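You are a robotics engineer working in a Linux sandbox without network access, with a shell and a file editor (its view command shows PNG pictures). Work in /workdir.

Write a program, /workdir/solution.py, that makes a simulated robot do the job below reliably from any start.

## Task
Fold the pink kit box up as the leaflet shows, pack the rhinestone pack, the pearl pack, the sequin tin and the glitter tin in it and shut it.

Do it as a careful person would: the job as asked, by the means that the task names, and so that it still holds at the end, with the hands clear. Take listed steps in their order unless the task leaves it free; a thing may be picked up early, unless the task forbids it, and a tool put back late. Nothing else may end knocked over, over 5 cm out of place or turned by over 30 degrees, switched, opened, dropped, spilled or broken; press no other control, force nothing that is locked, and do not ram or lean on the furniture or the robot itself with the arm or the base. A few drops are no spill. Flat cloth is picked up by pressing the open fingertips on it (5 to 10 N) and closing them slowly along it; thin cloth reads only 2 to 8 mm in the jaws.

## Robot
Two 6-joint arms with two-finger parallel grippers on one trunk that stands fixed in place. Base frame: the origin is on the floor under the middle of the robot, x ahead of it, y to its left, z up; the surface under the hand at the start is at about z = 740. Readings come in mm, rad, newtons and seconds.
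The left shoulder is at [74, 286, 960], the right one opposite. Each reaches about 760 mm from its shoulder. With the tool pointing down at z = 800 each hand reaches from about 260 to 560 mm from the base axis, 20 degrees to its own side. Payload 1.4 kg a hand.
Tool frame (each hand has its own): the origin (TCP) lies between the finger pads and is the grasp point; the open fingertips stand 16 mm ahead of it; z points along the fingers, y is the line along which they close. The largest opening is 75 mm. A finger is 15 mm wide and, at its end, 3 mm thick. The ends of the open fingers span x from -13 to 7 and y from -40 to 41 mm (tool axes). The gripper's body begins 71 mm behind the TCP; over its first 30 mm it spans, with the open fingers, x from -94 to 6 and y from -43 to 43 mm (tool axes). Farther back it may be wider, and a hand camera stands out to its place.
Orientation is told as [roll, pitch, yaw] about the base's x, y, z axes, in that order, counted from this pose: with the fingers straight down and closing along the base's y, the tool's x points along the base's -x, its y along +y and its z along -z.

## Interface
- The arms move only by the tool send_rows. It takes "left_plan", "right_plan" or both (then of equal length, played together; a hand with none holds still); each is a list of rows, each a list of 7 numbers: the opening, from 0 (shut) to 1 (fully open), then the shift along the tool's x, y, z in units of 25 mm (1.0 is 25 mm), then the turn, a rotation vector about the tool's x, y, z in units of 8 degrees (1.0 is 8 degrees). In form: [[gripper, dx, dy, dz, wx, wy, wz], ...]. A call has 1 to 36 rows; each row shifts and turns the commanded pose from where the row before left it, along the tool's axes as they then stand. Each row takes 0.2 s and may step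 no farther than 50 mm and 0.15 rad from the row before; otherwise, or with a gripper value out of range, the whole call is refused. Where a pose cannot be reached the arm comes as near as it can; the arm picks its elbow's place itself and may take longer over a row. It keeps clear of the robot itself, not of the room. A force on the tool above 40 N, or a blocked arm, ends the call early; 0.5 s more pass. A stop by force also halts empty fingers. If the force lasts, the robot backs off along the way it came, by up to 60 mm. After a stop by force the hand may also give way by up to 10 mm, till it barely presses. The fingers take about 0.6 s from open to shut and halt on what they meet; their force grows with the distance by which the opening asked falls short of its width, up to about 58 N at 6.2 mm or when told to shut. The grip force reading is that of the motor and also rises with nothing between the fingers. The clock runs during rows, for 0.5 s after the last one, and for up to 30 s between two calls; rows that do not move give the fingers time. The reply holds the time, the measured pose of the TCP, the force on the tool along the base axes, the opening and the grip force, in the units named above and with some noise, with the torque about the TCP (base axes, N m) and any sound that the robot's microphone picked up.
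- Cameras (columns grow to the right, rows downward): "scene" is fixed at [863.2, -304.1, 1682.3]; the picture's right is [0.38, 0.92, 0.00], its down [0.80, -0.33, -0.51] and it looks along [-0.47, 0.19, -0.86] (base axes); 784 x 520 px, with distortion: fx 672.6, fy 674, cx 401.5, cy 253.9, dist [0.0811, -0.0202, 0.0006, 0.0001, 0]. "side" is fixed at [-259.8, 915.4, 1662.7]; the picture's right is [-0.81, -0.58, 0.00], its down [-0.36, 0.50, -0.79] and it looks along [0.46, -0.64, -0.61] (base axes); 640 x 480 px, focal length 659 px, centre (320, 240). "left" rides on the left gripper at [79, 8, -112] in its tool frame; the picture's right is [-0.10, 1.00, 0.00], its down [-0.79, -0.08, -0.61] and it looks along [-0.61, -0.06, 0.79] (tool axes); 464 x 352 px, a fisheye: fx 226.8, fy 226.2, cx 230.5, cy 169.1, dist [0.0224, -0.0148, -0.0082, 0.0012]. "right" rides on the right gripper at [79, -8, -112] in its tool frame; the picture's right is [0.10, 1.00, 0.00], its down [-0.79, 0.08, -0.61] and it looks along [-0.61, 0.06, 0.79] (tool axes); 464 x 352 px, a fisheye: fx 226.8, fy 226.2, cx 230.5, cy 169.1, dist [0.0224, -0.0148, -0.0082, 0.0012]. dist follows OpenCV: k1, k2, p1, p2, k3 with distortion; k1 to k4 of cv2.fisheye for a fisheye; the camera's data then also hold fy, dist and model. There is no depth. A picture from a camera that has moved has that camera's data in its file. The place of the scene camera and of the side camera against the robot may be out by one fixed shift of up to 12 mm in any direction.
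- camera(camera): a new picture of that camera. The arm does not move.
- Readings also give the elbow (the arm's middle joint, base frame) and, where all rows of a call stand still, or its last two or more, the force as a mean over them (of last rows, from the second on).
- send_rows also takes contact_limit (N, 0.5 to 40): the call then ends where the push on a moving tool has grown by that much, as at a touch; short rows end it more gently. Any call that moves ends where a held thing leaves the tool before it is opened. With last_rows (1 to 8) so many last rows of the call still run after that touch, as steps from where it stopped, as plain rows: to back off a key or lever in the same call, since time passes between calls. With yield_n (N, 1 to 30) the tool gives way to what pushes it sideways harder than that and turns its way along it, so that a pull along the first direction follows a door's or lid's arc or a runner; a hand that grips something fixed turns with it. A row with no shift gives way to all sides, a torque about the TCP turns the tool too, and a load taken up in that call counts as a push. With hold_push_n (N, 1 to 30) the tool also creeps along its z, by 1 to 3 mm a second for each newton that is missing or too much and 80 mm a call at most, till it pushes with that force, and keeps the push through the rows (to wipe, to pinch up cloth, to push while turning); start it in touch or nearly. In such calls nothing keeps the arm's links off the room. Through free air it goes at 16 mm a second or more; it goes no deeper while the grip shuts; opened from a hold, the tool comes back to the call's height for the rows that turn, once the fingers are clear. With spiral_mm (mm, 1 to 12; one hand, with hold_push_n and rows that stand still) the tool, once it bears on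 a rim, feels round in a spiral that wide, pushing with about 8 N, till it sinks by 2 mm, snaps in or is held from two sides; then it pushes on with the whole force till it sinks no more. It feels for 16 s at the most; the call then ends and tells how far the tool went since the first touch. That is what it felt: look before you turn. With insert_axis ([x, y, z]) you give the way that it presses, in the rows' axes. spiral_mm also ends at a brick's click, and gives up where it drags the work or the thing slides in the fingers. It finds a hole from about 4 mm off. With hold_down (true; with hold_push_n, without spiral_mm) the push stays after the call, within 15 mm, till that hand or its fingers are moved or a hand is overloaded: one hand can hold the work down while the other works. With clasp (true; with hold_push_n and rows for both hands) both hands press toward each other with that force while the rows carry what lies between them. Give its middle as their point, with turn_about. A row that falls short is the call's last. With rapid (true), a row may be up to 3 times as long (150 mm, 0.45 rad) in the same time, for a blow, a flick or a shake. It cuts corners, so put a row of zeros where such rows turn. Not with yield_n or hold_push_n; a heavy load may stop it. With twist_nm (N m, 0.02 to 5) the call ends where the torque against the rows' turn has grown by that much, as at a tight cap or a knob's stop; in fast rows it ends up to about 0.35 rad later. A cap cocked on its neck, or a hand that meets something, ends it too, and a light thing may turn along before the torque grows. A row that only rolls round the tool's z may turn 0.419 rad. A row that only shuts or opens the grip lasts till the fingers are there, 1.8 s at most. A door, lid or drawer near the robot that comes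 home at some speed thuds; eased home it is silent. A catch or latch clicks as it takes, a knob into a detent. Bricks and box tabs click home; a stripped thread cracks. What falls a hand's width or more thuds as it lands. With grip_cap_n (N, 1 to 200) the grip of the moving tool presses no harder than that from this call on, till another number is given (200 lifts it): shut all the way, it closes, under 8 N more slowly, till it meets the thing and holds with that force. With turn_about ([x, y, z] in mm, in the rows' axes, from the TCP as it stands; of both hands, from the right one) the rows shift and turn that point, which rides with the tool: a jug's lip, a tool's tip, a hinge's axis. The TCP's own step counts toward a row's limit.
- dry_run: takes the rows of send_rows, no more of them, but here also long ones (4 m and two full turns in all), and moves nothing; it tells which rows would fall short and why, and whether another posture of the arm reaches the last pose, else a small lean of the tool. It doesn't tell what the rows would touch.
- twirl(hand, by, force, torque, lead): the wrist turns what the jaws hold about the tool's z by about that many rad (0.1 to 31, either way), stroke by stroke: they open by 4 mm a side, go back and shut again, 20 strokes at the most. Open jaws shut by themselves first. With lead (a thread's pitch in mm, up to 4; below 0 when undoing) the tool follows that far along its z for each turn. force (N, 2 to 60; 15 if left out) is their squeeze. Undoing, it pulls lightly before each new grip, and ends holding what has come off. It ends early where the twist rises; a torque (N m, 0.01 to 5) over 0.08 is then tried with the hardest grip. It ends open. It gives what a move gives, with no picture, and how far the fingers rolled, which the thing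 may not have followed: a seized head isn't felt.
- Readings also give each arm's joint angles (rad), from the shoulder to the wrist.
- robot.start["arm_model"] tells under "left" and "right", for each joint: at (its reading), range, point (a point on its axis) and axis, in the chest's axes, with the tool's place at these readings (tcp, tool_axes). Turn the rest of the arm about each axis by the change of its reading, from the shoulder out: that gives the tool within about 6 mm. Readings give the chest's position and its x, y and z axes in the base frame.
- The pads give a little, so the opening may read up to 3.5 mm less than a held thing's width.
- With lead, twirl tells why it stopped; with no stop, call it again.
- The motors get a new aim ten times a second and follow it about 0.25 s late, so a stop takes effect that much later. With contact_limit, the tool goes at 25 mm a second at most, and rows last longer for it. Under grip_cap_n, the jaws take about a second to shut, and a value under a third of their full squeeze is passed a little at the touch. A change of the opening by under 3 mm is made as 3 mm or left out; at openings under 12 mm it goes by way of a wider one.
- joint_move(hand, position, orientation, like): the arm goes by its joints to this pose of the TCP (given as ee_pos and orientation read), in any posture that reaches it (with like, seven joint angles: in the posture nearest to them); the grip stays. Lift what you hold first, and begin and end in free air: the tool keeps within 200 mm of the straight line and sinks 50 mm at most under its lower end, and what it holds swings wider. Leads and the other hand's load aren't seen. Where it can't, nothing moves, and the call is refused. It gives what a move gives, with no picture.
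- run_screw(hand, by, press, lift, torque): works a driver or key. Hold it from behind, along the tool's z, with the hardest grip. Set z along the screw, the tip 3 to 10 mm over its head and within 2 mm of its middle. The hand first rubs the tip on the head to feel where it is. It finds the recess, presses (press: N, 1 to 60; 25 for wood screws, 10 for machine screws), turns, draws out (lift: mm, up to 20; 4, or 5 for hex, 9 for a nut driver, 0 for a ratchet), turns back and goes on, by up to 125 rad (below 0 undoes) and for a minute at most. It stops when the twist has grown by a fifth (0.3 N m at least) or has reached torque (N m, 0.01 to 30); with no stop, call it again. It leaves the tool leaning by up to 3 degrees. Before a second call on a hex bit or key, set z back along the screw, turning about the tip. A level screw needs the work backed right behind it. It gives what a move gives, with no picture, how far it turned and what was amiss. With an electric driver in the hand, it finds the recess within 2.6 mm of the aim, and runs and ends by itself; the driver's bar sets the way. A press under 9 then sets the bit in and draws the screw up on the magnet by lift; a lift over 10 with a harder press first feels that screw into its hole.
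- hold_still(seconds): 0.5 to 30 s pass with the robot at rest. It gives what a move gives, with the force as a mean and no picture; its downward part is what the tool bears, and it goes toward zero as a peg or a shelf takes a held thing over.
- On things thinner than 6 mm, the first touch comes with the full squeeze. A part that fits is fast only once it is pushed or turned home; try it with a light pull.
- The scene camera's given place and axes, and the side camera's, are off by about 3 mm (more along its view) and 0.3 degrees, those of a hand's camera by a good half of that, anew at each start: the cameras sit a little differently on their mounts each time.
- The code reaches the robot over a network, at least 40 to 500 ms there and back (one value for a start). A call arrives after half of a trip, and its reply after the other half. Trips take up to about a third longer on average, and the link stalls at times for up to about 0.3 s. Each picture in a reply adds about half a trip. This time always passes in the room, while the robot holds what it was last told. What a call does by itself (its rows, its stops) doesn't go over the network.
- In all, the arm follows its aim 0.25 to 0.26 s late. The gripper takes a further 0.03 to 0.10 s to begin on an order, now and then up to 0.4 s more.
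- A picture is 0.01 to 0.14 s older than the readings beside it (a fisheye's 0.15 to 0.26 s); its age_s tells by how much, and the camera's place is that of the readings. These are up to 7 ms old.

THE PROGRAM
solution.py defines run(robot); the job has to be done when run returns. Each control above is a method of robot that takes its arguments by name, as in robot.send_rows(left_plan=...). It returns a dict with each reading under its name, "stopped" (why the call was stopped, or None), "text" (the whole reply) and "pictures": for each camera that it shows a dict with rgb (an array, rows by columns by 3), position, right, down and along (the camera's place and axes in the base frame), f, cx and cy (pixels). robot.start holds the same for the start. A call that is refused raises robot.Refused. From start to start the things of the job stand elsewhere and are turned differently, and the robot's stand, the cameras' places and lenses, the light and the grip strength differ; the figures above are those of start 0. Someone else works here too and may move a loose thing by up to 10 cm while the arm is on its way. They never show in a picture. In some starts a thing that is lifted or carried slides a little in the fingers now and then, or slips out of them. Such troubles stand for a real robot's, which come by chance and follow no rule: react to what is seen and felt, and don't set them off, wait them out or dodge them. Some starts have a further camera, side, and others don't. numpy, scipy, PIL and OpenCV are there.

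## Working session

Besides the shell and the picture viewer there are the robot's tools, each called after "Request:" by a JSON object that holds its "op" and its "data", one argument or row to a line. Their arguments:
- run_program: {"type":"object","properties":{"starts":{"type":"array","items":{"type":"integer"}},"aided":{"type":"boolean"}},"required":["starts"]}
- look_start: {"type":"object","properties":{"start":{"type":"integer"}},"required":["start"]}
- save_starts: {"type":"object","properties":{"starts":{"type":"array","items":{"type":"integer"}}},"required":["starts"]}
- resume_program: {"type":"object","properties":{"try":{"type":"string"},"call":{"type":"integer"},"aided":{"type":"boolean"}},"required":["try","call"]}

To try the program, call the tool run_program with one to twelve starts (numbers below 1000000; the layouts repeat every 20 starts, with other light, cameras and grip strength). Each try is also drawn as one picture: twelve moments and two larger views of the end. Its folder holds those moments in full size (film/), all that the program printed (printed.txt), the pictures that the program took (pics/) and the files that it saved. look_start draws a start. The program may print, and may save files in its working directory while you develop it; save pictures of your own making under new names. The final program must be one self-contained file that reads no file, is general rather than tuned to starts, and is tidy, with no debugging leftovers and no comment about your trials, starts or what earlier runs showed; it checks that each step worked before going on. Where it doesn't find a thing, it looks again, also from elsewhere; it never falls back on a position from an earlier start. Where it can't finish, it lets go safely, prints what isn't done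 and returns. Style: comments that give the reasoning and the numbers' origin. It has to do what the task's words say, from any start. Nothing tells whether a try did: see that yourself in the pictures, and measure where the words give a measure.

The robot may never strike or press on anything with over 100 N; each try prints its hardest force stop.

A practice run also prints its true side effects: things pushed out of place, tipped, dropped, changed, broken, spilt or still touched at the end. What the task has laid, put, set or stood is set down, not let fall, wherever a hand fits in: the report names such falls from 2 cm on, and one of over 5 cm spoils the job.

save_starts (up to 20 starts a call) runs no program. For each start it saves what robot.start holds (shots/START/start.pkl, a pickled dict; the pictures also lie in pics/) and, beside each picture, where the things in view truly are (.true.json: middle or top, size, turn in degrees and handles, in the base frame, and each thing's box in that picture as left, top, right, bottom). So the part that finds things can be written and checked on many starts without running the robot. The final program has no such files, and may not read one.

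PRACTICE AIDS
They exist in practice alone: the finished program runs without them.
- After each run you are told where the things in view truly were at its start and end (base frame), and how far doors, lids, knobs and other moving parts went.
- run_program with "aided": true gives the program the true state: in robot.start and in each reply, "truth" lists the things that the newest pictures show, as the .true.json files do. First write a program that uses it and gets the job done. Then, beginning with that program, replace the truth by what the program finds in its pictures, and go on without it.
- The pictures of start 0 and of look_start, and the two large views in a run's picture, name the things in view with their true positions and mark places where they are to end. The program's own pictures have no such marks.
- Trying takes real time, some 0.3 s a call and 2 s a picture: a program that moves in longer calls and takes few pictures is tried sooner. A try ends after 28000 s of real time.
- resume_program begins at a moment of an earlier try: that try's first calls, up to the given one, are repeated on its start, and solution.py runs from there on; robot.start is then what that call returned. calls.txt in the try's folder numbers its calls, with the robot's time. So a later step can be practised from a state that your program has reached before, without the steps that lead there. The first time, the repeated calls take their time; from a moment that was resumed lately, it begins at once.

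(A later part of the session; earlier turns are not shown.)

Request:
{"op": "run_program", "data": {
  "starts": [0,1,3,10],
  "aided": true
}}

```text
start 0: the program ran to its end; ended at 2537 s after 1342 calls; force stops 0; side effects: none; picture: runs/049_start0/film.png
truly, at the start (base frame, mm): pink kit box middle [410.0, 119.0, 750.0], turned 3.0 degrees; rhinestone pack middle [325.0, -286.0, 758.0], turned 16.0 degrees; pink kit box inside top [410.0, 121.0, 752.0], turned 3.0 degrees; pearl pack middle [462.0, -312.0, 758.0], turned 48.0 degrees; sequin tin middle [332.0, -145.0, 758.0], turned 22.0 degrees; glitter tin middle [333.0, -395.0, 755.0], turned -139.0 degrees; pink kit box left front ear middle [308.0, 1.0, 750.0], turned to -0.0 degrees (shut 90.0, open 0.0); pink kit box left side middle [302.0, 113.0, 750.0], turned to -0.0 degrees (shut 90.0, open 0.0); teal project board middle [375.0, 58.0, 744.0], turned -89.0 degrees; pink kit box front wall middle [416.0, 6.0, 750.0], turned to -0.0 degrees (shut 90.0, open 0.0); pink kit box wall top middle [418.0, -24.0, 750.0], turned to 0.0 degrees (shut 90.0, open 0.0); pink kit box inner wall middle [419.0, -53.0, 750.0], turned to 0.0 degrees (shut 90.0, open 0.0); pink kit box left back ear middle [297.0, 226.0, 750.0], turned to 0.0 degrees (shut 90.0, open 0.0); pink kit box back wall middle [404.0, 232.0, 750.0], turned to -0.0 degrees (shut 90.0, open 0.0); pink kit box right front ear middle [524.0, 12.0, 750.0], turned to -0.0 degrees (shut 90.0, open 0.0); pink kit box right side middle [518.0, 125.0, 750.0], turned to 0.0 degrees (shut 90.0, open 0.0)
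truly, at the end (base frame, mm): pink kit box middle [368.0, 65.0, 750.0], turned 2.0 degrees; rhinestone pack middle [336.0, 33.0, 761.0], turned -178.0 degrees; pink kit box inside top [368.0, 67.0, 752.0], turned 2.0 degrees; pearl pack middle [333.0, 93.0, 761.0], turned -178.0 degrees; sequin tin middle [352.0, -130.0, 758.0], turned 20.0 degrees; glitter tin middle [333.0, -396.0, 755.0], turned -139.0 degrees; pink kit box lid flap middle [359.0, 378.0, 770.0], turned to 60.3 degrees (shut 90.0, open 0.0); pink kit box left lid wing middle [285.0, 288.0, 771.0], turned to 90.9 degrees (shut 90.0, open 0.0); pink kit box lid middle [362.0, 286.0, 751.0], turned to -0.0 degrees (shut 90.0, open 0.0); pink kit box right lid wing middle [438.0, 292.0, 771.0], turned to 90.9 degrees (shut 90.0, open 0.0); pink t-shirt middle [437.0, 640.0, 762.0], its own corners (two of the hem, then the upper outer ends) [[386.0, 617.0, 743.0], [441.0, 646.0, 742.0], [469.0, 578.0, 741.0], [393.0, 755.0, 741.0]], the middle of its top edge [482.0, 675.0, 742.0], 22% lying open; pink kit box back wall middle [365.0, 178.0, 751.0], turned to 0.0 degrees (shut 90.0, open 0.0); pink kit box left back ear middle [310.0, 144.0, 780.0], turned to 95.2 degrees (shut 90.0, open 0.0); pink kit box inner wall middle [372.0, -105.0, 770.0], turned to 0.5 degrees (shut 90.0, open 0.0); pink kit box right back ear middle [422.0, 148.0, 781.0], turned to 93.9 degrees (shut 90.0, open 0.0); pink kit box wall top middle [372.0, -77.0, 763.0], turned to 0.5 degrees (shut 90.0, open 0.0)
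truly, parts that move: pink kit box left front ear turns from 90 (shut) to 0 (open) degrees: -0 at the start, -8.3 to 154.7 on the way, 90.5 at the end; pink kit box left side turns from 90 (shut) to 0 (open) degrees: -0 at the start, -0 to 138.7 on the way, 82.7 at the end; pink kit box front wall turns from 90 (shut) to 0 (open) degrees: -0 at the start, -0 to 66.3 on the way, 12.4 at the end; pink kit box wall top turns from 90 (shut) to 0 (open) degrees: 0 at the start, -0.3 to 9.2 on the way, 0.5 at the end; pink kit box inner wall turns from 90 (shut) to 0 (open) degrees: 0 at the start, 0 to 8.4 on the way, 0.5 at the end; pink kit box left back ear turns from 90 (shut) to 0 (open) degrees: 0 at the start, -8.3 to 162 on the way, 95.2 at the end; pink kit box back wall turns from 90 (shut) to 0 (open) degrees: -0 at the start, -4.4 to 1 on the way, 0 at the end; pink kit box right front ear turns from 90 (shut) to 0 (open) degrees: -0 at the start, -7.7 to 158.4 on the way, 92.9 at the end
[1340 2536s] GAVE UP the sequin tin is not packed

start 1: the program ran to its end; ended at 2193 s after 1022 calls; force stops 1, the hardest at 40 N; side effects: none; picture: runs/049_start1/film.png
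truly, at the start (base frame, mm): pink kit box middle [434.0, 218.0, 750.0], turned -1.0 degrees; rhinestone pack middle [310.0, -183.0, 758.0], turned 163.0 degrees; pink kit box inside top [434.0, 220.0, 752.0], turned -1.0 degrees; pearl pack middle [413.0, -173.0, 758.0], turned 26.0 degrees; sequin tin middle [552.0, -68.0, 758.0], turned 44.0 degrees; glitter tin middle [405.0, -14.0, 758.0], turned -172.0 degrees; pink kit box left side middle [326.0, 220.0, 750.0], turned to -0.0 degrees (shut 90.0, open 0.0); pink kit box left front ear middle [324.0, 108.0, 750.0], turned to -0.0 degrees (shut 90.0, open 0.0); teal project board middle [434.0, 220.0, 744.0], turned -91.0 degrees; pink kit box front wall middle [432.0, 105.0, 750.0], turned to -0.0 degrees (shut 90.0, open 0.0); pink kit box wall top middle [432.0, 75.0, 750.0], turned to -0.0 degrees (shut 90.0, open 0.0); pink kit box left back ear middle [328.0, 333.0, 750.0], turned to 0.0 degrees (shut 90.0, open 0.0); pink kit box inner wall middle [431.0, 46.0, 750.0], turned to -0.0 degrees (shut 90.0, open 0.0); pink kit box back wall middle [436.0, 331.0, 750.0], turned to -0.0 degrees (shut 90.0, open 0.0); pink kit box right side middle [542.0, 216.0, 750.0], turned to -0.0 degrees (shut 90.0, open 0.0); pink kit box right front ear middle [540.0, 104.0, 750.0], turned to -0.0 degrees (shut 90.0, open 0.0)
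truly, at the end (base frame, mm): pink kit box middle [398.0, 67.0, 750.0], turned 0.0 degrees; rhinestone pack middle [364.0, 36.0, 761.0], turned 180.0 degrees; pink kit box inside top [398.0, 69.0, 752.0], turned 0.0 degrees; pearl pack middle [364.0, 103.0, 761.0], turned 180.0 degrees; sequin tin middle [424.0, 34.0, 761.0], turned 164.0 degrees; glitter tin middle [421.0, 110.0, 761.0], turned -172.0 degrees; teal project board middle [434.0, 219.0, 744.0], turned -91.0 degrees; pink kit box left back ear middle [346.0, 151.0, 777.0], turned to 89.9 degrees (shut 90.0, open 0.0); pink kit box back wall middle [398.0, 154.0, 777.0], turned to 88.7 degrees (shut 90.0, open 0.0); pink kit box right back ear middle [451.0, 150.0, 777.0], turned to 90.1 degrees (shut 90.0, open 0.0); pink kit box wall top middle [397.0, -16.0, 804.0], turned to 81.7 degrees (shut 90.0, open 0.0); pink kit box left front ear middle [345.0, -16.0, 777.0], turned to 89.6 degrees (shut 90.0, open 0.0); pink kit box front wall middle [397.0, -20.0, 777.0], turned to 89.6 degrees (shut 90.0, open 0.0); pink kit box inner wall middle [397.0, -13.0, 778.0], turned to 98.1 degrees (shut 90.0, open 0.0); pink kit box left lid wing middle [321.0, 71.0, 779.0], turned to 90.7 degrees (shut 90.0, open 0.0); pink kit box left side middle [316.0, 68.0, 777.0], turned to 89.6 degrees (shut 90.0, open 0.0)
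truly, parts that move: pink kit box left side turns from 90 (shut) to 0 (open) degrees: -0 at the start, -0 to 136.2 on the way, 89.6 at the end; pink kit box left front ear turns from 90 (shut) to 0 (open) degrees: -0 at the start, -3.4 to 154.6 on the way, 89.6 at the end; pink kit box front wall turns from 90 (shut) to 0 (open) degrees: -0 at the start, -0 to 90.8 on the way, 89.6 at the end; pink kit box wall top turns from 90 (shut) to 0 (open) degrees: -0 at the start, -0.3 to 96.2 on the way, 81.7 at the end; pink kit box left back ear turns from 90 (shut) to 0 (open) degrees: 0 at the start, -3.4 to 161.6 on the way, 89.9 at the end; pink kit box inner wall turns from 90 (shut) to 0 (open) degrees: -0 at the start, -0 to 108.9 on the way, 98.1 at the end; pink kit box back wall turns from 90 (shut) to 0 (open) degrees: -0 at the start, -3.1 to 90.6 on the way, 88.7 at the end; pink kit box right side turns from 90 (shut) to 0 (open) degrees: -0 at the start, -0 to 139.2 on the way, 89.6 at the end
[1019 2186s] ALL DONE

start 3: the program ran to its end; ended at 1632 s after 631 calls; force stops 0; side effects: none; picture: runs/049_start3/film.png
truly, at the start (base frame, mm): pink kit box middle [329.0, 206.0, 750.0], turned 1.0 degrees; rhinestone pack middle [293.0, -128.0, 758.0], turned 169.0 degrees; pink kit box inside top [329.0, 208.0, 752.0], turned 1.0 degrees; pearl pack middle [479.0, -104.0, 758.0], turned -178.0 degrees; sequin tin middle [368.0, -44.0, 758.0], turned -78.0 degrees; glitter tin middle [402.0, -238.0, 756.0], turned 10.0 degrees; pink kit box front wall middle [330.0, 93.0, 750.0], turned to -0.0 degrees (shut 90.0, open 0.0); pink kit box wall top middle [330.0, 63.0, 750.0], turned to 0.0 degrees (shut 90.0, open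 0.0); pink kit box inner wall middle [331.0, 34.0, 750.0], turned to 0.0 degrees (shut 90.0, open 0.0); pink kit box left front ear middle [222.0, 93.0, 750.0], turned to -0.0 degrees (shut 90.0, open 0.0); teal project board middle [329.0, 208.0, 744.0], turned -89.0 degrees; pink kit box left side middle [221.0, 205.0, 750.0], turned to -0.0 degrees (shut 90.0, open 0.0); pink kit box right front ear middle [438.0, 95.0, 750.0], turned to -0.0 degrees (shut 90.0, open 0.0); pink kit box right side middle [437.0, 208.0, 750.0], turned to -0.0 degrees (shut 90.0, open 0.0); pink kit box back wall middle [327.0, 320.0, 750.0], turned to -0.0 degrees (shut 90.0, open 0.0); pink kit box left back ear middle [219.0, 318.0, 750.0], turned to 0.0 degrees (shut 90.0, open 0.0)
truly, at the end (base frame, mm): pink kit box middle [378.0, 119.0, 750.0], turned -1.0 degrees; rhinestone pack middle [293.0, -128.0, 758.0], turned 169.0 degrees; pink kit box inside top [378.0, 121.0, 752.0], turned -1.0 degrees; pearl pack middle [479.0, -104.0, 758.0], turned -178.0 degrees; sequin tin middle [368.0, -44.0, 758.0], turned -78.0 degrees; glitter tin middle [402.0, -239.0, 756.0], turned 10.0 degrees; pink kit box lid flap middle [383.0, 444.0, 751.0], turned to 0.0 degrees (shut 90.0, open 0.0); pink kit box left lid wing middle [284.0, 345.0, 751.0], turned to 0.3 degrees (shut 90.0, open 0.0); pink kit box lid middle [382.0, 340.0, 750.0], turned to 0.0 degrees (shut 90.0, open 0.0); pink kit box right lid wing middle [479.0, 342.0, 751.0], turned to 0.3 degrees (shut 90.0, open 0.0); pink kit box left back ear middle [327.0, 200.0, 777.0], turned to 96.6 degrees (shut 90.0, open 0.0); pink kit box back wall middle [380.0, 232.0, 750.0], turned to -0.0 degrees (shut 90.0, open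 0.0); teal project board middle [329.0, 208.0, 744.0], turned -89.0 degrees; pink kit box right back ear middle [432.0, 200.0, 778.0], turned to 92.5 degrees (shut 90.0, open 0.0); pink kit box left side middle [297.0, 120.0, 777.0], turned to 90.6 degrees (shut 90.0, open 0.0); pink kit box right side middle [460.0, 118.0, 777.0], turned to 88.8 degrees (shut 90.0, open 0.0)
truly, parts that move: pink kit box front wall turns from 90 (shut) to 0 (open) degrees: -0 at the start, -0.2 to 90.8 on the way, 89.5 at the end; pink kit box wall top turns from 90 (shut) to 0 (open) degrees: 0 at the start, -0.2 to 97.5 on the way, 82.6 at the end; pink kit box inner wall turns from 90 (shut) to 0 (open) degrees: 0 at the start, 0 to 101 on the way, 96.5 at the end; pink kit box left front ear turns from 90 (shut) to 0 (open) degrees: -0 at the start, -4.3 to 158 on the way, 89.6 at the end; pink kit box left side turns from 90 (shut) to 0 (open) degrees: -0 at the start, -0 to 136.7 on the way, 90.6 at the end; pink kit box right front ear turns from 90 (shut) to 0 (open) degrees: -0 at the start, -21.1 to 155.8 on the way, 89.6 at the end; pink kit box right side turns from 90 (shut) to 0 (open) degrees: -0 at the start, -0 to 143.8 on the way, 88.8 at the end; pink kit box back wall turns from 90 (shut) to 0 (open) degrees: -0 at the start, -0.5 to 0.8 on the way, -0 at the end
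[628 1623s] CRASH run:2130 lock_front:1730 straighten:1667 bring:2107 round:3710 _wrapfunc:54 _wrapit:46 TypeError: ufunc 'rint' not supported for the input types, and the inputs could not be safely coerced to any supported types according to the casting rule ''safe''

start 10: the program ran to its end; ended at 1136 s after 546 calls; force stops 1, the hardest at 40 N; side effects: none; picture: runs/049_start10/film.png
truly, at the start (base frame, mm): pink kit box middle [385.0, 65.0, 750.0], turned -1.0 degrees; rhinestone pack middle [365.0, -179.0, 758.0], turned 112.0 degrees; pink kit box inside top [385.0, 67.0, 752.0], turned -1.0 degrees; pearl pack middle [265.0, -118.0, 758.0], turned -83.0 degrees; sequin tin middle [279.0, -210.0, 758.0], turned -78.0 degrees; glitter tin middle [260.0, -299.0, 758.0], turned 15.0 degrees; pink kit box left side middle [277.0, 67.0, 750.0], turned to -0.0 degrees (shut 90.0, open 0.0); pink kit box left front ear middle [275.0, -46.0, 750.0], turned to -0.0 degrees (shut 90.0, open 0.0); pink kit box front wall middle [383.0, -48.0, 750.0], turned to -0.0 degrees (shut 90.0, open 0.0); teal project board middle [385.0, 67.0, 744.0], turned -91.0 degrees; pink kit box wall top middle [383.0, -78.0, 750.0], turned to -0.0 degrees (shut 90.0, open 0.0); pink kit box left back ear middle [278.0, 179.0, 750.0], turned to 0.0 degrees (shut 90.0, open 0.0); pink kit box inner wall middle [382.0, -107.0, 750.0], turned to -0.0 degrees (shut 90.0, open 0.0); pink kit box back wall middle [386.0, 179.0, 750.0], turned to -0.0 degrees (shut 90.0, open 0.0); pink kit box right side middle [493.0, 64.0, 750.0], turned to -0.0 degrees (shut 90.0, open 0.0); pink kit box right front ear middle [491.0, -49.0, 750.0], turned to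 -0.0 degrees (shut 90.0, open 0.0)
truly, at the end (base frame, mm): pink kit box middle [384.0, 85.0, 750.0], turned -1.0 degrees; rhinestone pack middle [365.0, -179.0, 758.0], turned 112.0 degrees; pink kit box inside top [384.0, 86.0, 752.0], turned -1.0 degrees; pearl pack middle [263.0, -119.0, 758.0], turned -82.0 degrees; sequin tin middle [279.0, -210.0, 758.0], turned -78.0 degrees; glitter tin middle [260.0, -299.0, 758.0], turned 15.0 degrees; pink kit box lid flap middle [389.0, 409.0, 750.0], turned to 0.0 degrees (shut 90.0, open 0.0); pink kit box left lid wing middle [290.0, 311.0, 751.0], turned to 0.3 degrees (shut 90.0, open 0.0); pink kit box lid middle [388.0, 306.0, 751.0], turned to -0.1 degrees (shut 90.0, open 0.0); pink kit box right lid wing middle [485.0, 308.0, 751.0], turned to 0.4 degrees (shut 90.0, open 0.0); pink t-shirt middle [437.0, 640.0, 762.0], its own corners (two of the hem, then the upper outer ends) [[386.0, 617.0, 743.0], [441.0, 646.0, 742.0], [469.0, 578.0, 741.0], [393.0, 755.0, 741.0]], the middle of its top edge [482.0, 675.0, 742.0], 22% lying open; pink kit box back wall middle [386.0, 198.0, 751.0], turned to 0.1 degrees (shut 90.0, open 0.0); pink kit box left back ear middle [332.0, 167.0, 778.0], turned to 93.8 degrees (shut 90.0, open 0.0); pink kit box right back ear middle [438.0, 164.0, 777.0], turned to 96.4 degrees (shut 90.0, open 0.0); pink kit box left side middle [302.0, 86.0, 777.0], turned to 88.7 degrees (shut 90.0, open 0.0); pink kit box wall top middle [383.0, 1.0, 804.0], turned to 78.8 degrees (shut 90.0, open 0.0)
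truly, parts that move: pink kit box left side turns from 90 (shut) to 0 (open) degrees: -0 at the start, -0 to 137.9 on the way, 88.7 at the end; pink kit box left front ear turns from 90 (shut) to 0 (open) degrees: -0 at the start, -6.8 to 155.1 on the way, 89.6 at the end; pink kit box front wall turns from 90 (shut) to 0 (open) degrees: -0 at the start, -0 to 91 on the way, 89.6 at the end; pink kit box wall top turns from 90 (shut) to 0 (open) degrees: -0 at the start, -0.1 to 95.6 on the way, 78.8 at the end; pink kit box left back ear turns from 90 (shut) to 0 (open) degrees: 0 at the start, -6.7 to 158.3 on the way, 93.8 at the end; pink kit box inner wall turns from 90 (shut) to 0 (open) degrees: -0 at the start, -0 to 108.8 on the way, 100.2 at the end; pink kit box back wall turns from 90 (shut) to 0 (open) degrees: -0 at the start, -0.1 to 1.4 on the way, 0.1 at the end; pink kit box right side turns from 90 (shut) to 0 (open) degrees: -0 at the start, -0 to 139.7 on the way, 89.5 at the end
[543 1130s] CRASH run:2130 lock_front:1730 straighten:1667 bring:2107 round:3710 _wrapfunc:54 _wrapit:46 TypeError: ufunc 'rint' not supported for the input types, and the inputs could not be safely coerced to any supported types according to the casting rule ''safe''
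```

View /workdir/runs/049_start1/film.png

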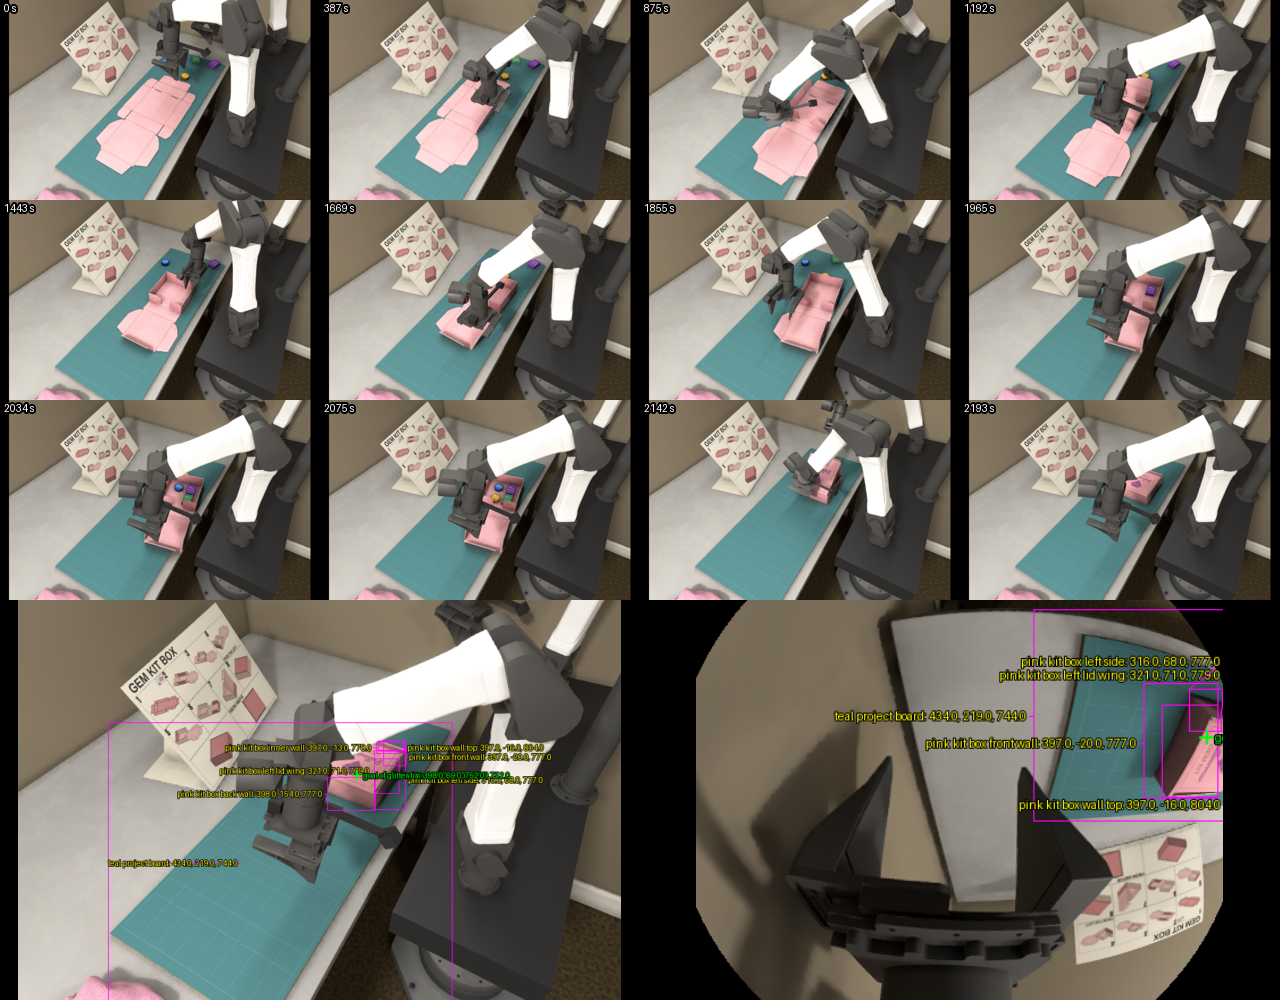

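```bash
cd /workdir && cut -c1-190 runs/049_start1/log.txt
```

```text
[115 164s] cal  22 3 2 1 1 1 3 1 2 1 2 8 8 7 2 4 2 3 1 1 1 1 off [  6. -10.] ['scene', 'side']
[115 164s] MARK the sides true: 
[123 172s] L23 inspect (440,208,-1) e(0,-0,-0) ls=0/-0
[131 189s]  pinch ls l y0 f1 r0 t17: 0>19 g 0,0,0,13,12,10,0
[139 196s] L24 inspect (440,208,-1) e(-0,-0,-0) ls=1/0
[149 223s]  pinch ls l y0 f1 r0 t17: 1>26 g 0,0,6,19,18,16,13,11,11
[157 230s] L25 inspect (440,208,-1) e(0,-0,-0) ls=8/9
[169 260s]  pinch ls l y0 f1 r12 t30: 8>47 g 0,0,0,13,11,10,7,8,5,6,5
[177 267s] L26 inspect (440,207,-1) e(-0,-1,0) ls=20/21
[189 296s]  pinch ls l y0 f1 r12 t30: 20>60 g 0,0,6,11,9,6,7,4,5,7,6
[197 303s] L27 inspect (441,207,-1) e(-0,-1,0) ls=27/29
[208 324s] STOP stopped in row 6 (left hand): the force on the tool passed its limit at 40 N (the readings are from after the stop); the commanded pose is now the measured one @ bend_over<fo
[211 330s]  pinch ls l y28 f1 r12 t30: 27>129 g 0,0,0,10,5,7,1,5,2,4,2,2,2
[219 336s] L28 inspect (444,206,-1) e(0,-0,-0) ls=54/56
[223 358s]  pinch ls l y0 f1 r0 t26: 54>146 g 0,4,2
[231 364s] L29 inspect (444,206,-1) e(0,-0,-0) ls=75/76
[235 387s]  pinch ls l y0 f1 r12 t26: 75>146 g 0,0,0
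[243 394s] L30 inspect (444,206,-1) e(1,-0,-0) ls=78/79
[247 418s]  pinch ls l y0 f1 r0 t20: 78>146 g 0,5,4
[255 424s] L31 inspect (444,206,-1) e(-0,-0,-0) ls=79/81
[259 451s]  pinch ls l y0 f1 r0 t20: 79>151 g 0,5,4
[267 457s] L32 inspect (444,206,-1) e(-0,-0,-0) ls=79/81
[270 467s] L33 bring (444,206,-1) e(-0,-0,-0)
[270 467s] drag to (379,208,0)
[278 485s] L34 drag (376,209,-1) e(1,-1,0)
[287 499s] L35 inspect (376,209,-1) e(1,-1,0) rs=1/1
[296 525s]  pinch rs l y0 f1 r0 t17: 1>27 g 0,0,14,12,10,8,6,6
[304 532s] L36 inspect (376,209,-1) e(1,-1,0) rs=9/10
[314 559s]  pinch rs l y-28 f1 r12 t24: 9>41 g 0,8,10,8,6,3,6,4,4
[322 567s] L37 inspect (374,209,-1) e(-0,-1,-0) rs=17/18
[333 595s]  pinch rs l y-28 f1 r12 t24: 17>49 g 0,5,9,11,8,5,7,4,5,5
[341 603s] L38 inspect (373,209,-1) e(0,-1,-0) rs=24/25
[355 634s]  pinch rs l y0 f1 r12 t24: 24>85 g 0,6,9,8,8,8,8,6,6,6,14,14,13
[363 641s] L39 inspect (367,209,-2) e(1,0,0) rs=30/32
[381 682s]  pinch rs l y0 f1 r12 t36: 30>135 g 0,3,4,5,1,4,4,2,1,0,0,0,0,0,0,1,2
[389 688s] L40 inspect (366,209,-2) e(-0,0,0) rs=74/75
[393 711s]  pinch rs l y0 f1 r0 t32: 74>146 g 0,4,3
[401 718s] L41 inspect (366,209,-2) e(0,0,0) rs=81/82
[401 718s] MARK the ears true: ls79 rs82
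[401 718s]  plan fold_ear: l 19 10.0 11.0
[416 777s] L42 fold_ea (365,209,-2) e(-0,0,0) ls=77/76 lbe=97/96
[416 777s]  plan fold_ear: l 17 9.0 11.0
[421 806s] LAG [26. 10. 13.] [-3. -1. -6.] fold_ear<fold_ears<run 
[430 831s] L43 fold_ea (360,207,-1) e(-0,-0,0) rs=81/83 rbe=11/11
[430 831s]  plan fold_ear: l 14 6.0 22.0
[444 886s] L44 fold_ea (360,207,-1) e(1,-0,0) rs=76/77 rbe=94/95
[447 902s] L45 bring (360,207,-1) e(0,-0,0)
[447 902s] drag to (409,208,0)
[455 927s] L46 drag (407,208,-0) e(0,-1,1)
[455 927s]  plan fold_ear: r 7 1.0 22.0
[468 981s] L47 fold_ea (407,208,-0) e(0,-1,1) ls=76/74 lfe=92/92
[468 981s]  plan fold_ear: r 31 15.0 11.0
[484 1052s] L48 fold_ea (407,209,-0) e(0,-0,1) rs=72/73 rfe=92/92
[484 1052s] MARK the front wall true: ls74 lfe92 lbe96 rs73 rfe92 rbe95
[484 1052s]  plan raise_front: r 0 -1 0 left side
[503 1116s] L49 look_at (404,224,3) e(0,-0,0) fw=36/31 wt=0/7 iw=3/2 ls=82/81 rs=71/-1
[503 1116s]  plan raise_front: r 0 -1 0 left side
[522 1180s] L50 look_at (400,226,4) e(-0,-1,1) fw=45/45 wt=10/7 iw=0/2 ls=82/81 rs=72/-1
[522 1180s] MARK the inner wall true: fw45 wt7 ls81 lfe92 lbe96 rs73 rfe91 rbe95
[525 1191s] L51 bring (400,226,4) e(-0,-1,1)
[525 1191s] drag to (378,133,9)
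[533 1208s] L52 drag (375,135,9) e(0,-0,-0)
[533 1208s]  plan lock_front: r 12 -1 10 right side
[543 1236s] LAG [-6.  2. -5.] [ -6.   4. -19.] move<roll_over<lock_front 
[545 1240s] STOP stopped in row 4 (right hand): the held thing left the tool; the commanded pose is now the measured one @ move<roll_over<lock_front<run
[568 1280s] L53 look_at (370,134,9) e(-1,-0,0) fw=90/90 wt=90/82 iw=88/98 ls=88/89 rs=89/89
[568 1280s] MARK the lid flap true: fw90 wt82 iw98 ls89 lfe90 lbe96 rs89 rfe90 rbe94
[576 1290s] L54 inspect (370,134,9) e(-1,-0,0) lf=0/1
[584 1314s]  pinch lf l y0 f1 r0 t17: 0>27 g 0,15,13,11,8,5,5
[592 1321s] L55 inspect (370,134,9) e(-0,-1,0) lf=10/11
[602 1341s] STOP stopped in row 5 (left hand): the held thing left the tool; the commanded pose is now the measured one @ lift<fold<fold_<raise_flap
[605 1346s]  pinch lf l y0 f1 r0 t36: 10>58 g 0,14,15,9,4,5,1,6,5,0,0,0
[613 1353s] L56 inspect (370,130,9) e(0,0,-0) lf=23/24
[626 1385s]  pinch lf l y0 f1 r0 t36: 23>104 g 0,14,7,1,3,2,0,0,0,0,0,0
[634 1392s] L57 inspect (370,127,9) e(0,1,-0) lf=55/54
[638 1413s]  pinch lf l y0 f1 r0 t32: 55>104 g 0,0,0
[646 1419s] L58 inspect (370,127,9) e(-0,0,-0) lf=64/63
[646 1419s] MARK the left lid wing true: fw90 wt82 iw98 lf63 ls89 lfe90 lbe95 rs89 rfe90 rbe94
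[650 1427s] L59 bring (370,127,9) e(0,0,-0)
[650 1427s] drag to (408,118,0)
[658 1442s] L60 drag (405,120,-0) e(0,-1,-0)
[658 1442s] letting go: no arm can pinch the left lid wing
[661 1449s] L61 bring (405,121,-0) e(-0,-0,-0)
[661 1449s] drag to (408,118,0)
[669 1464s] L62 drag (405,117,-1) e(-0,-1,0)
[678 1479s] L63 inspect (406,117,-1) e(-0,-1,0) llw=2/0
[686 1496s]  pinch llw l y-10 f1 r0 t17: 2>22 g 0,0,0,14,13,11,0
[694 1502s] L64 inspect (406,117,-1) e(-0,0,0) llw=3/2
[704 1534s]  pinch llw l y-10 f1 r0 t17: 3>30 g 0,0,6,14,14,15,15,12,11
[712 1541s] L65 inspect (406,116,-1) e(0,-0,-0) llw=10/10
[723 1570s]  pinch llw l y-10 f1 r0 t30: 10>51 g 0,3,14,12,10,6,5,6,5,5
[731 1577s] L66 inspect (406,116,-1) e(1,-1,-0) llw=23/23
[742 1608s] LAG [-25.   1.   5.] [-2. -1. -1.] bend_over<fold<fold_ 
[744 1619s]  pinch llw l y5 f1 r0 t30: 23>135 g 0,0,6,14,11,6,8,3,3,5,14,15
[752 1625s] L67 inspect (408,115,-3) e(0,-0,0) llw=28/32
[768 1662s]  pinch llw l y5 f1 r0 t30: 28>135 g 0,0,0,5,5,4,3,1,0,0,0,0,0,3,3
[776 1668s] L68 inspect (408,114,-3) e(-0,-1,0) llw=69/72
[780 1692s]  pinch llw l y5 f1 r0 t26: 69>152 g 0,0,0
[788 1698s] L69 inspect (409,114,-3) e(0,-1,0) llw=86/86
[792 1722s]  pinch llw l y5 f1 r0 t26: 86>152 g 0,0,0
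[800 1729s] L70 inspect (409,114,-3) e(0,-1,0) llw=86/87
[804 1756s]  pinch llw l y5 f1 r0 t26: 86>157 g 0,0,0
[812 1762s] L71 inspect (409,114,-3) e(0,-1,0) llw=92/92
[812 1762s] MARK the right lid wing true: fw90 wt82 iw98 lf63 ls89 lfe90 lbe95 llw92 rs89 rfe90 rbe94
[815 1770s] L72 bring (409,115,-3) e(0,0,0)
[815 1770s] drag to (377,103,9)
[823 1788s] L73 drag (376,101,8) e(0,0,0)
[831 1796s] L74 inspect (376,101,8) e(-0,0,0) rlw=2/0
[839 1821s]  pinch rlw l y10 f1 r0 t17: 2>29 g 0,14,14,14,12,7,8
[847 1827s] L75 inspect (374,102,8) e(-0,1,0) rlw=11/11
[857 1848s]  pinch rlw l y10 f1 r24 t36: 11>54 g 0,10,8,5,7,4,4,2,2
[865 1855s] L76 inspect (373,100,9) e(0,1,-0) rlw=23/22
[882 1892s]  pinch rlw l y10 f1 r24 t36: 23>103 g 0,9,8,9,8,9,8,5,6,8,6,12,11,9,10,11
[890 1898s] L77 inspect (369,94,10) e(-0,1,-1) rlw=37/40
[894 1920s]  pinch rlw l y10 f1 r0 t32: 37>148 g 0,0,0
[902 1926s] L78 inspect (369,95,10) e(1,1,-1) rlw=90/91
[902 1926s] MARK packing the rhinestone pack true: fw90 wt82 iw98 lf63 ls89 lfe90 lbe95 llw92 rs89 rfe90 rbe94 rlw91
[905 1933s] L79 find_th (370,95,11) e(2,1,-0)
[905 1933s] find rhine find_t [ 318. -192.  758.] e[2. 1. 0.] -1
[905 1933s]  plan pack: r 1
[908 1940s] find rhine pick [ 315. -192.  758.] e[-1.  1. -0.] 1
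[917 1958s] L80 pack (370,94,11) e(0,0,-0)
[917 1958s] find rhine pack [341.  58. 761.] e[ 1.  0. -0.] 1
[917 1958s] MARK packing the pearl pack true: fw90 wt82 iw98 lf63 ls89 lfe90 lbe95 llw92 rs89 rfe90 rbe94 rlw91
[920 1965s] L81 find_th (370,95,11) e(1,1,-0)
[920 1965s] find pearl find_t [ 419. -182.  758.] e[ 0.  1. -0.] -1
[920 1965s]  plan pack: r 5
[923 1972s] find pearl pick [ 417. -181.  758.] e[-1.  2. -0.] 1
[932 1994s] L82 pack (370,94,11) e(1,0,-0)
[932 1994s] find pearl pack [328. 126. 761.] e[-2.  3. -0.] 4
[932 1994s] MARK packing the sequin tin true: fw90 wt82 iw98 lf63 ls89 lfe90 lbe95 llw92 rs89 rfe90 rbe94 rlw91
[935 2000s] L83 find_th (370,95,11) e(1,1,-0)
[935 2000s] find sequi find_t [557. -78. 758.] e[-1. -0. -0.] -41
[935 2000s]  plan pack: r 11
[938 2006s] find sequi pick [556. -77. 758.] e[-2.  1. -0.] -42
[947 2028s] L84 pack (370,94,11) e(0,-0,-0)
[947 2028s] find sequi pack [401.  67. 760.] e[ 1. -0. -1.] 18
[947 2028s] MARK packing the glitter tin true: fw90 wt82 iw98 lf63 ls89 lfe90 lbe95 llw92 rs89 rfe90 rbe94 rlw91
[950 2034s] L85 find_th (370,95,11) e(1,1,-0)
[950 2034s] find glitt find_t NO
[955 2040s] find glitt find_t [409. -21. 758.] e[-1.  3.  0.] -25
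[955 2040s]  plan pack: l 4
[959 2052s] find glitt pick [411. -24. 758.] e[ 1.  0. -0.] 8
[968 2069s] L86 pack (369,94,11) e(-0,0,-0)
[968 2069s] find glitt pack [383. 140. 761.] e[ 0. -1. -0.] -37
[968 2069s] MARK shutting the lid true: fw90 wt82 iw98 lf63 ls89 lfe90 lbe95 llw92 rs89 rfe90 rbe94 rlw91
[971 2074s] L87 shut (370,95,11) e(0,1,-0) bw=0/0 lid=0/-0 lf=78/63
[973 2074s] L88 bring (370,95,11) e(1,1,-0) (lf 78/63)
[973 2074s] drag to (407,58,0)
[981 2091s] L89 drag (403,61,-0) e(0,-0,-0)
[981 2091s]  plan shut: l 7 1 -20
[992 2118s] L90 bring_l (404,53,-0) e(-0,-0,1) (lf 78/63)
[1001 2142s] L91 tuck (405,54,-1) e(-0,2,0) lid=54/54 lf=63/62
[1014 2178s] L92 shut (404,61,-0) e(0,4,-0) bw=91/89 lid=91/-1 lf=66/86 (lbe 97/90)
[1019 2186s] L93 shut (403,59,-1) e(-1,2,-1) bw=89/89 lid=92/94 lf=74/-1
[1019 2186s] ALL DONE
[1022 2193s] MARK end true: fw90 wt82 iw98 bw89 lid94 lf86 ls90 lfe90 lbe90 llw91 rs90 rfe90 rbe90 rlw90
```

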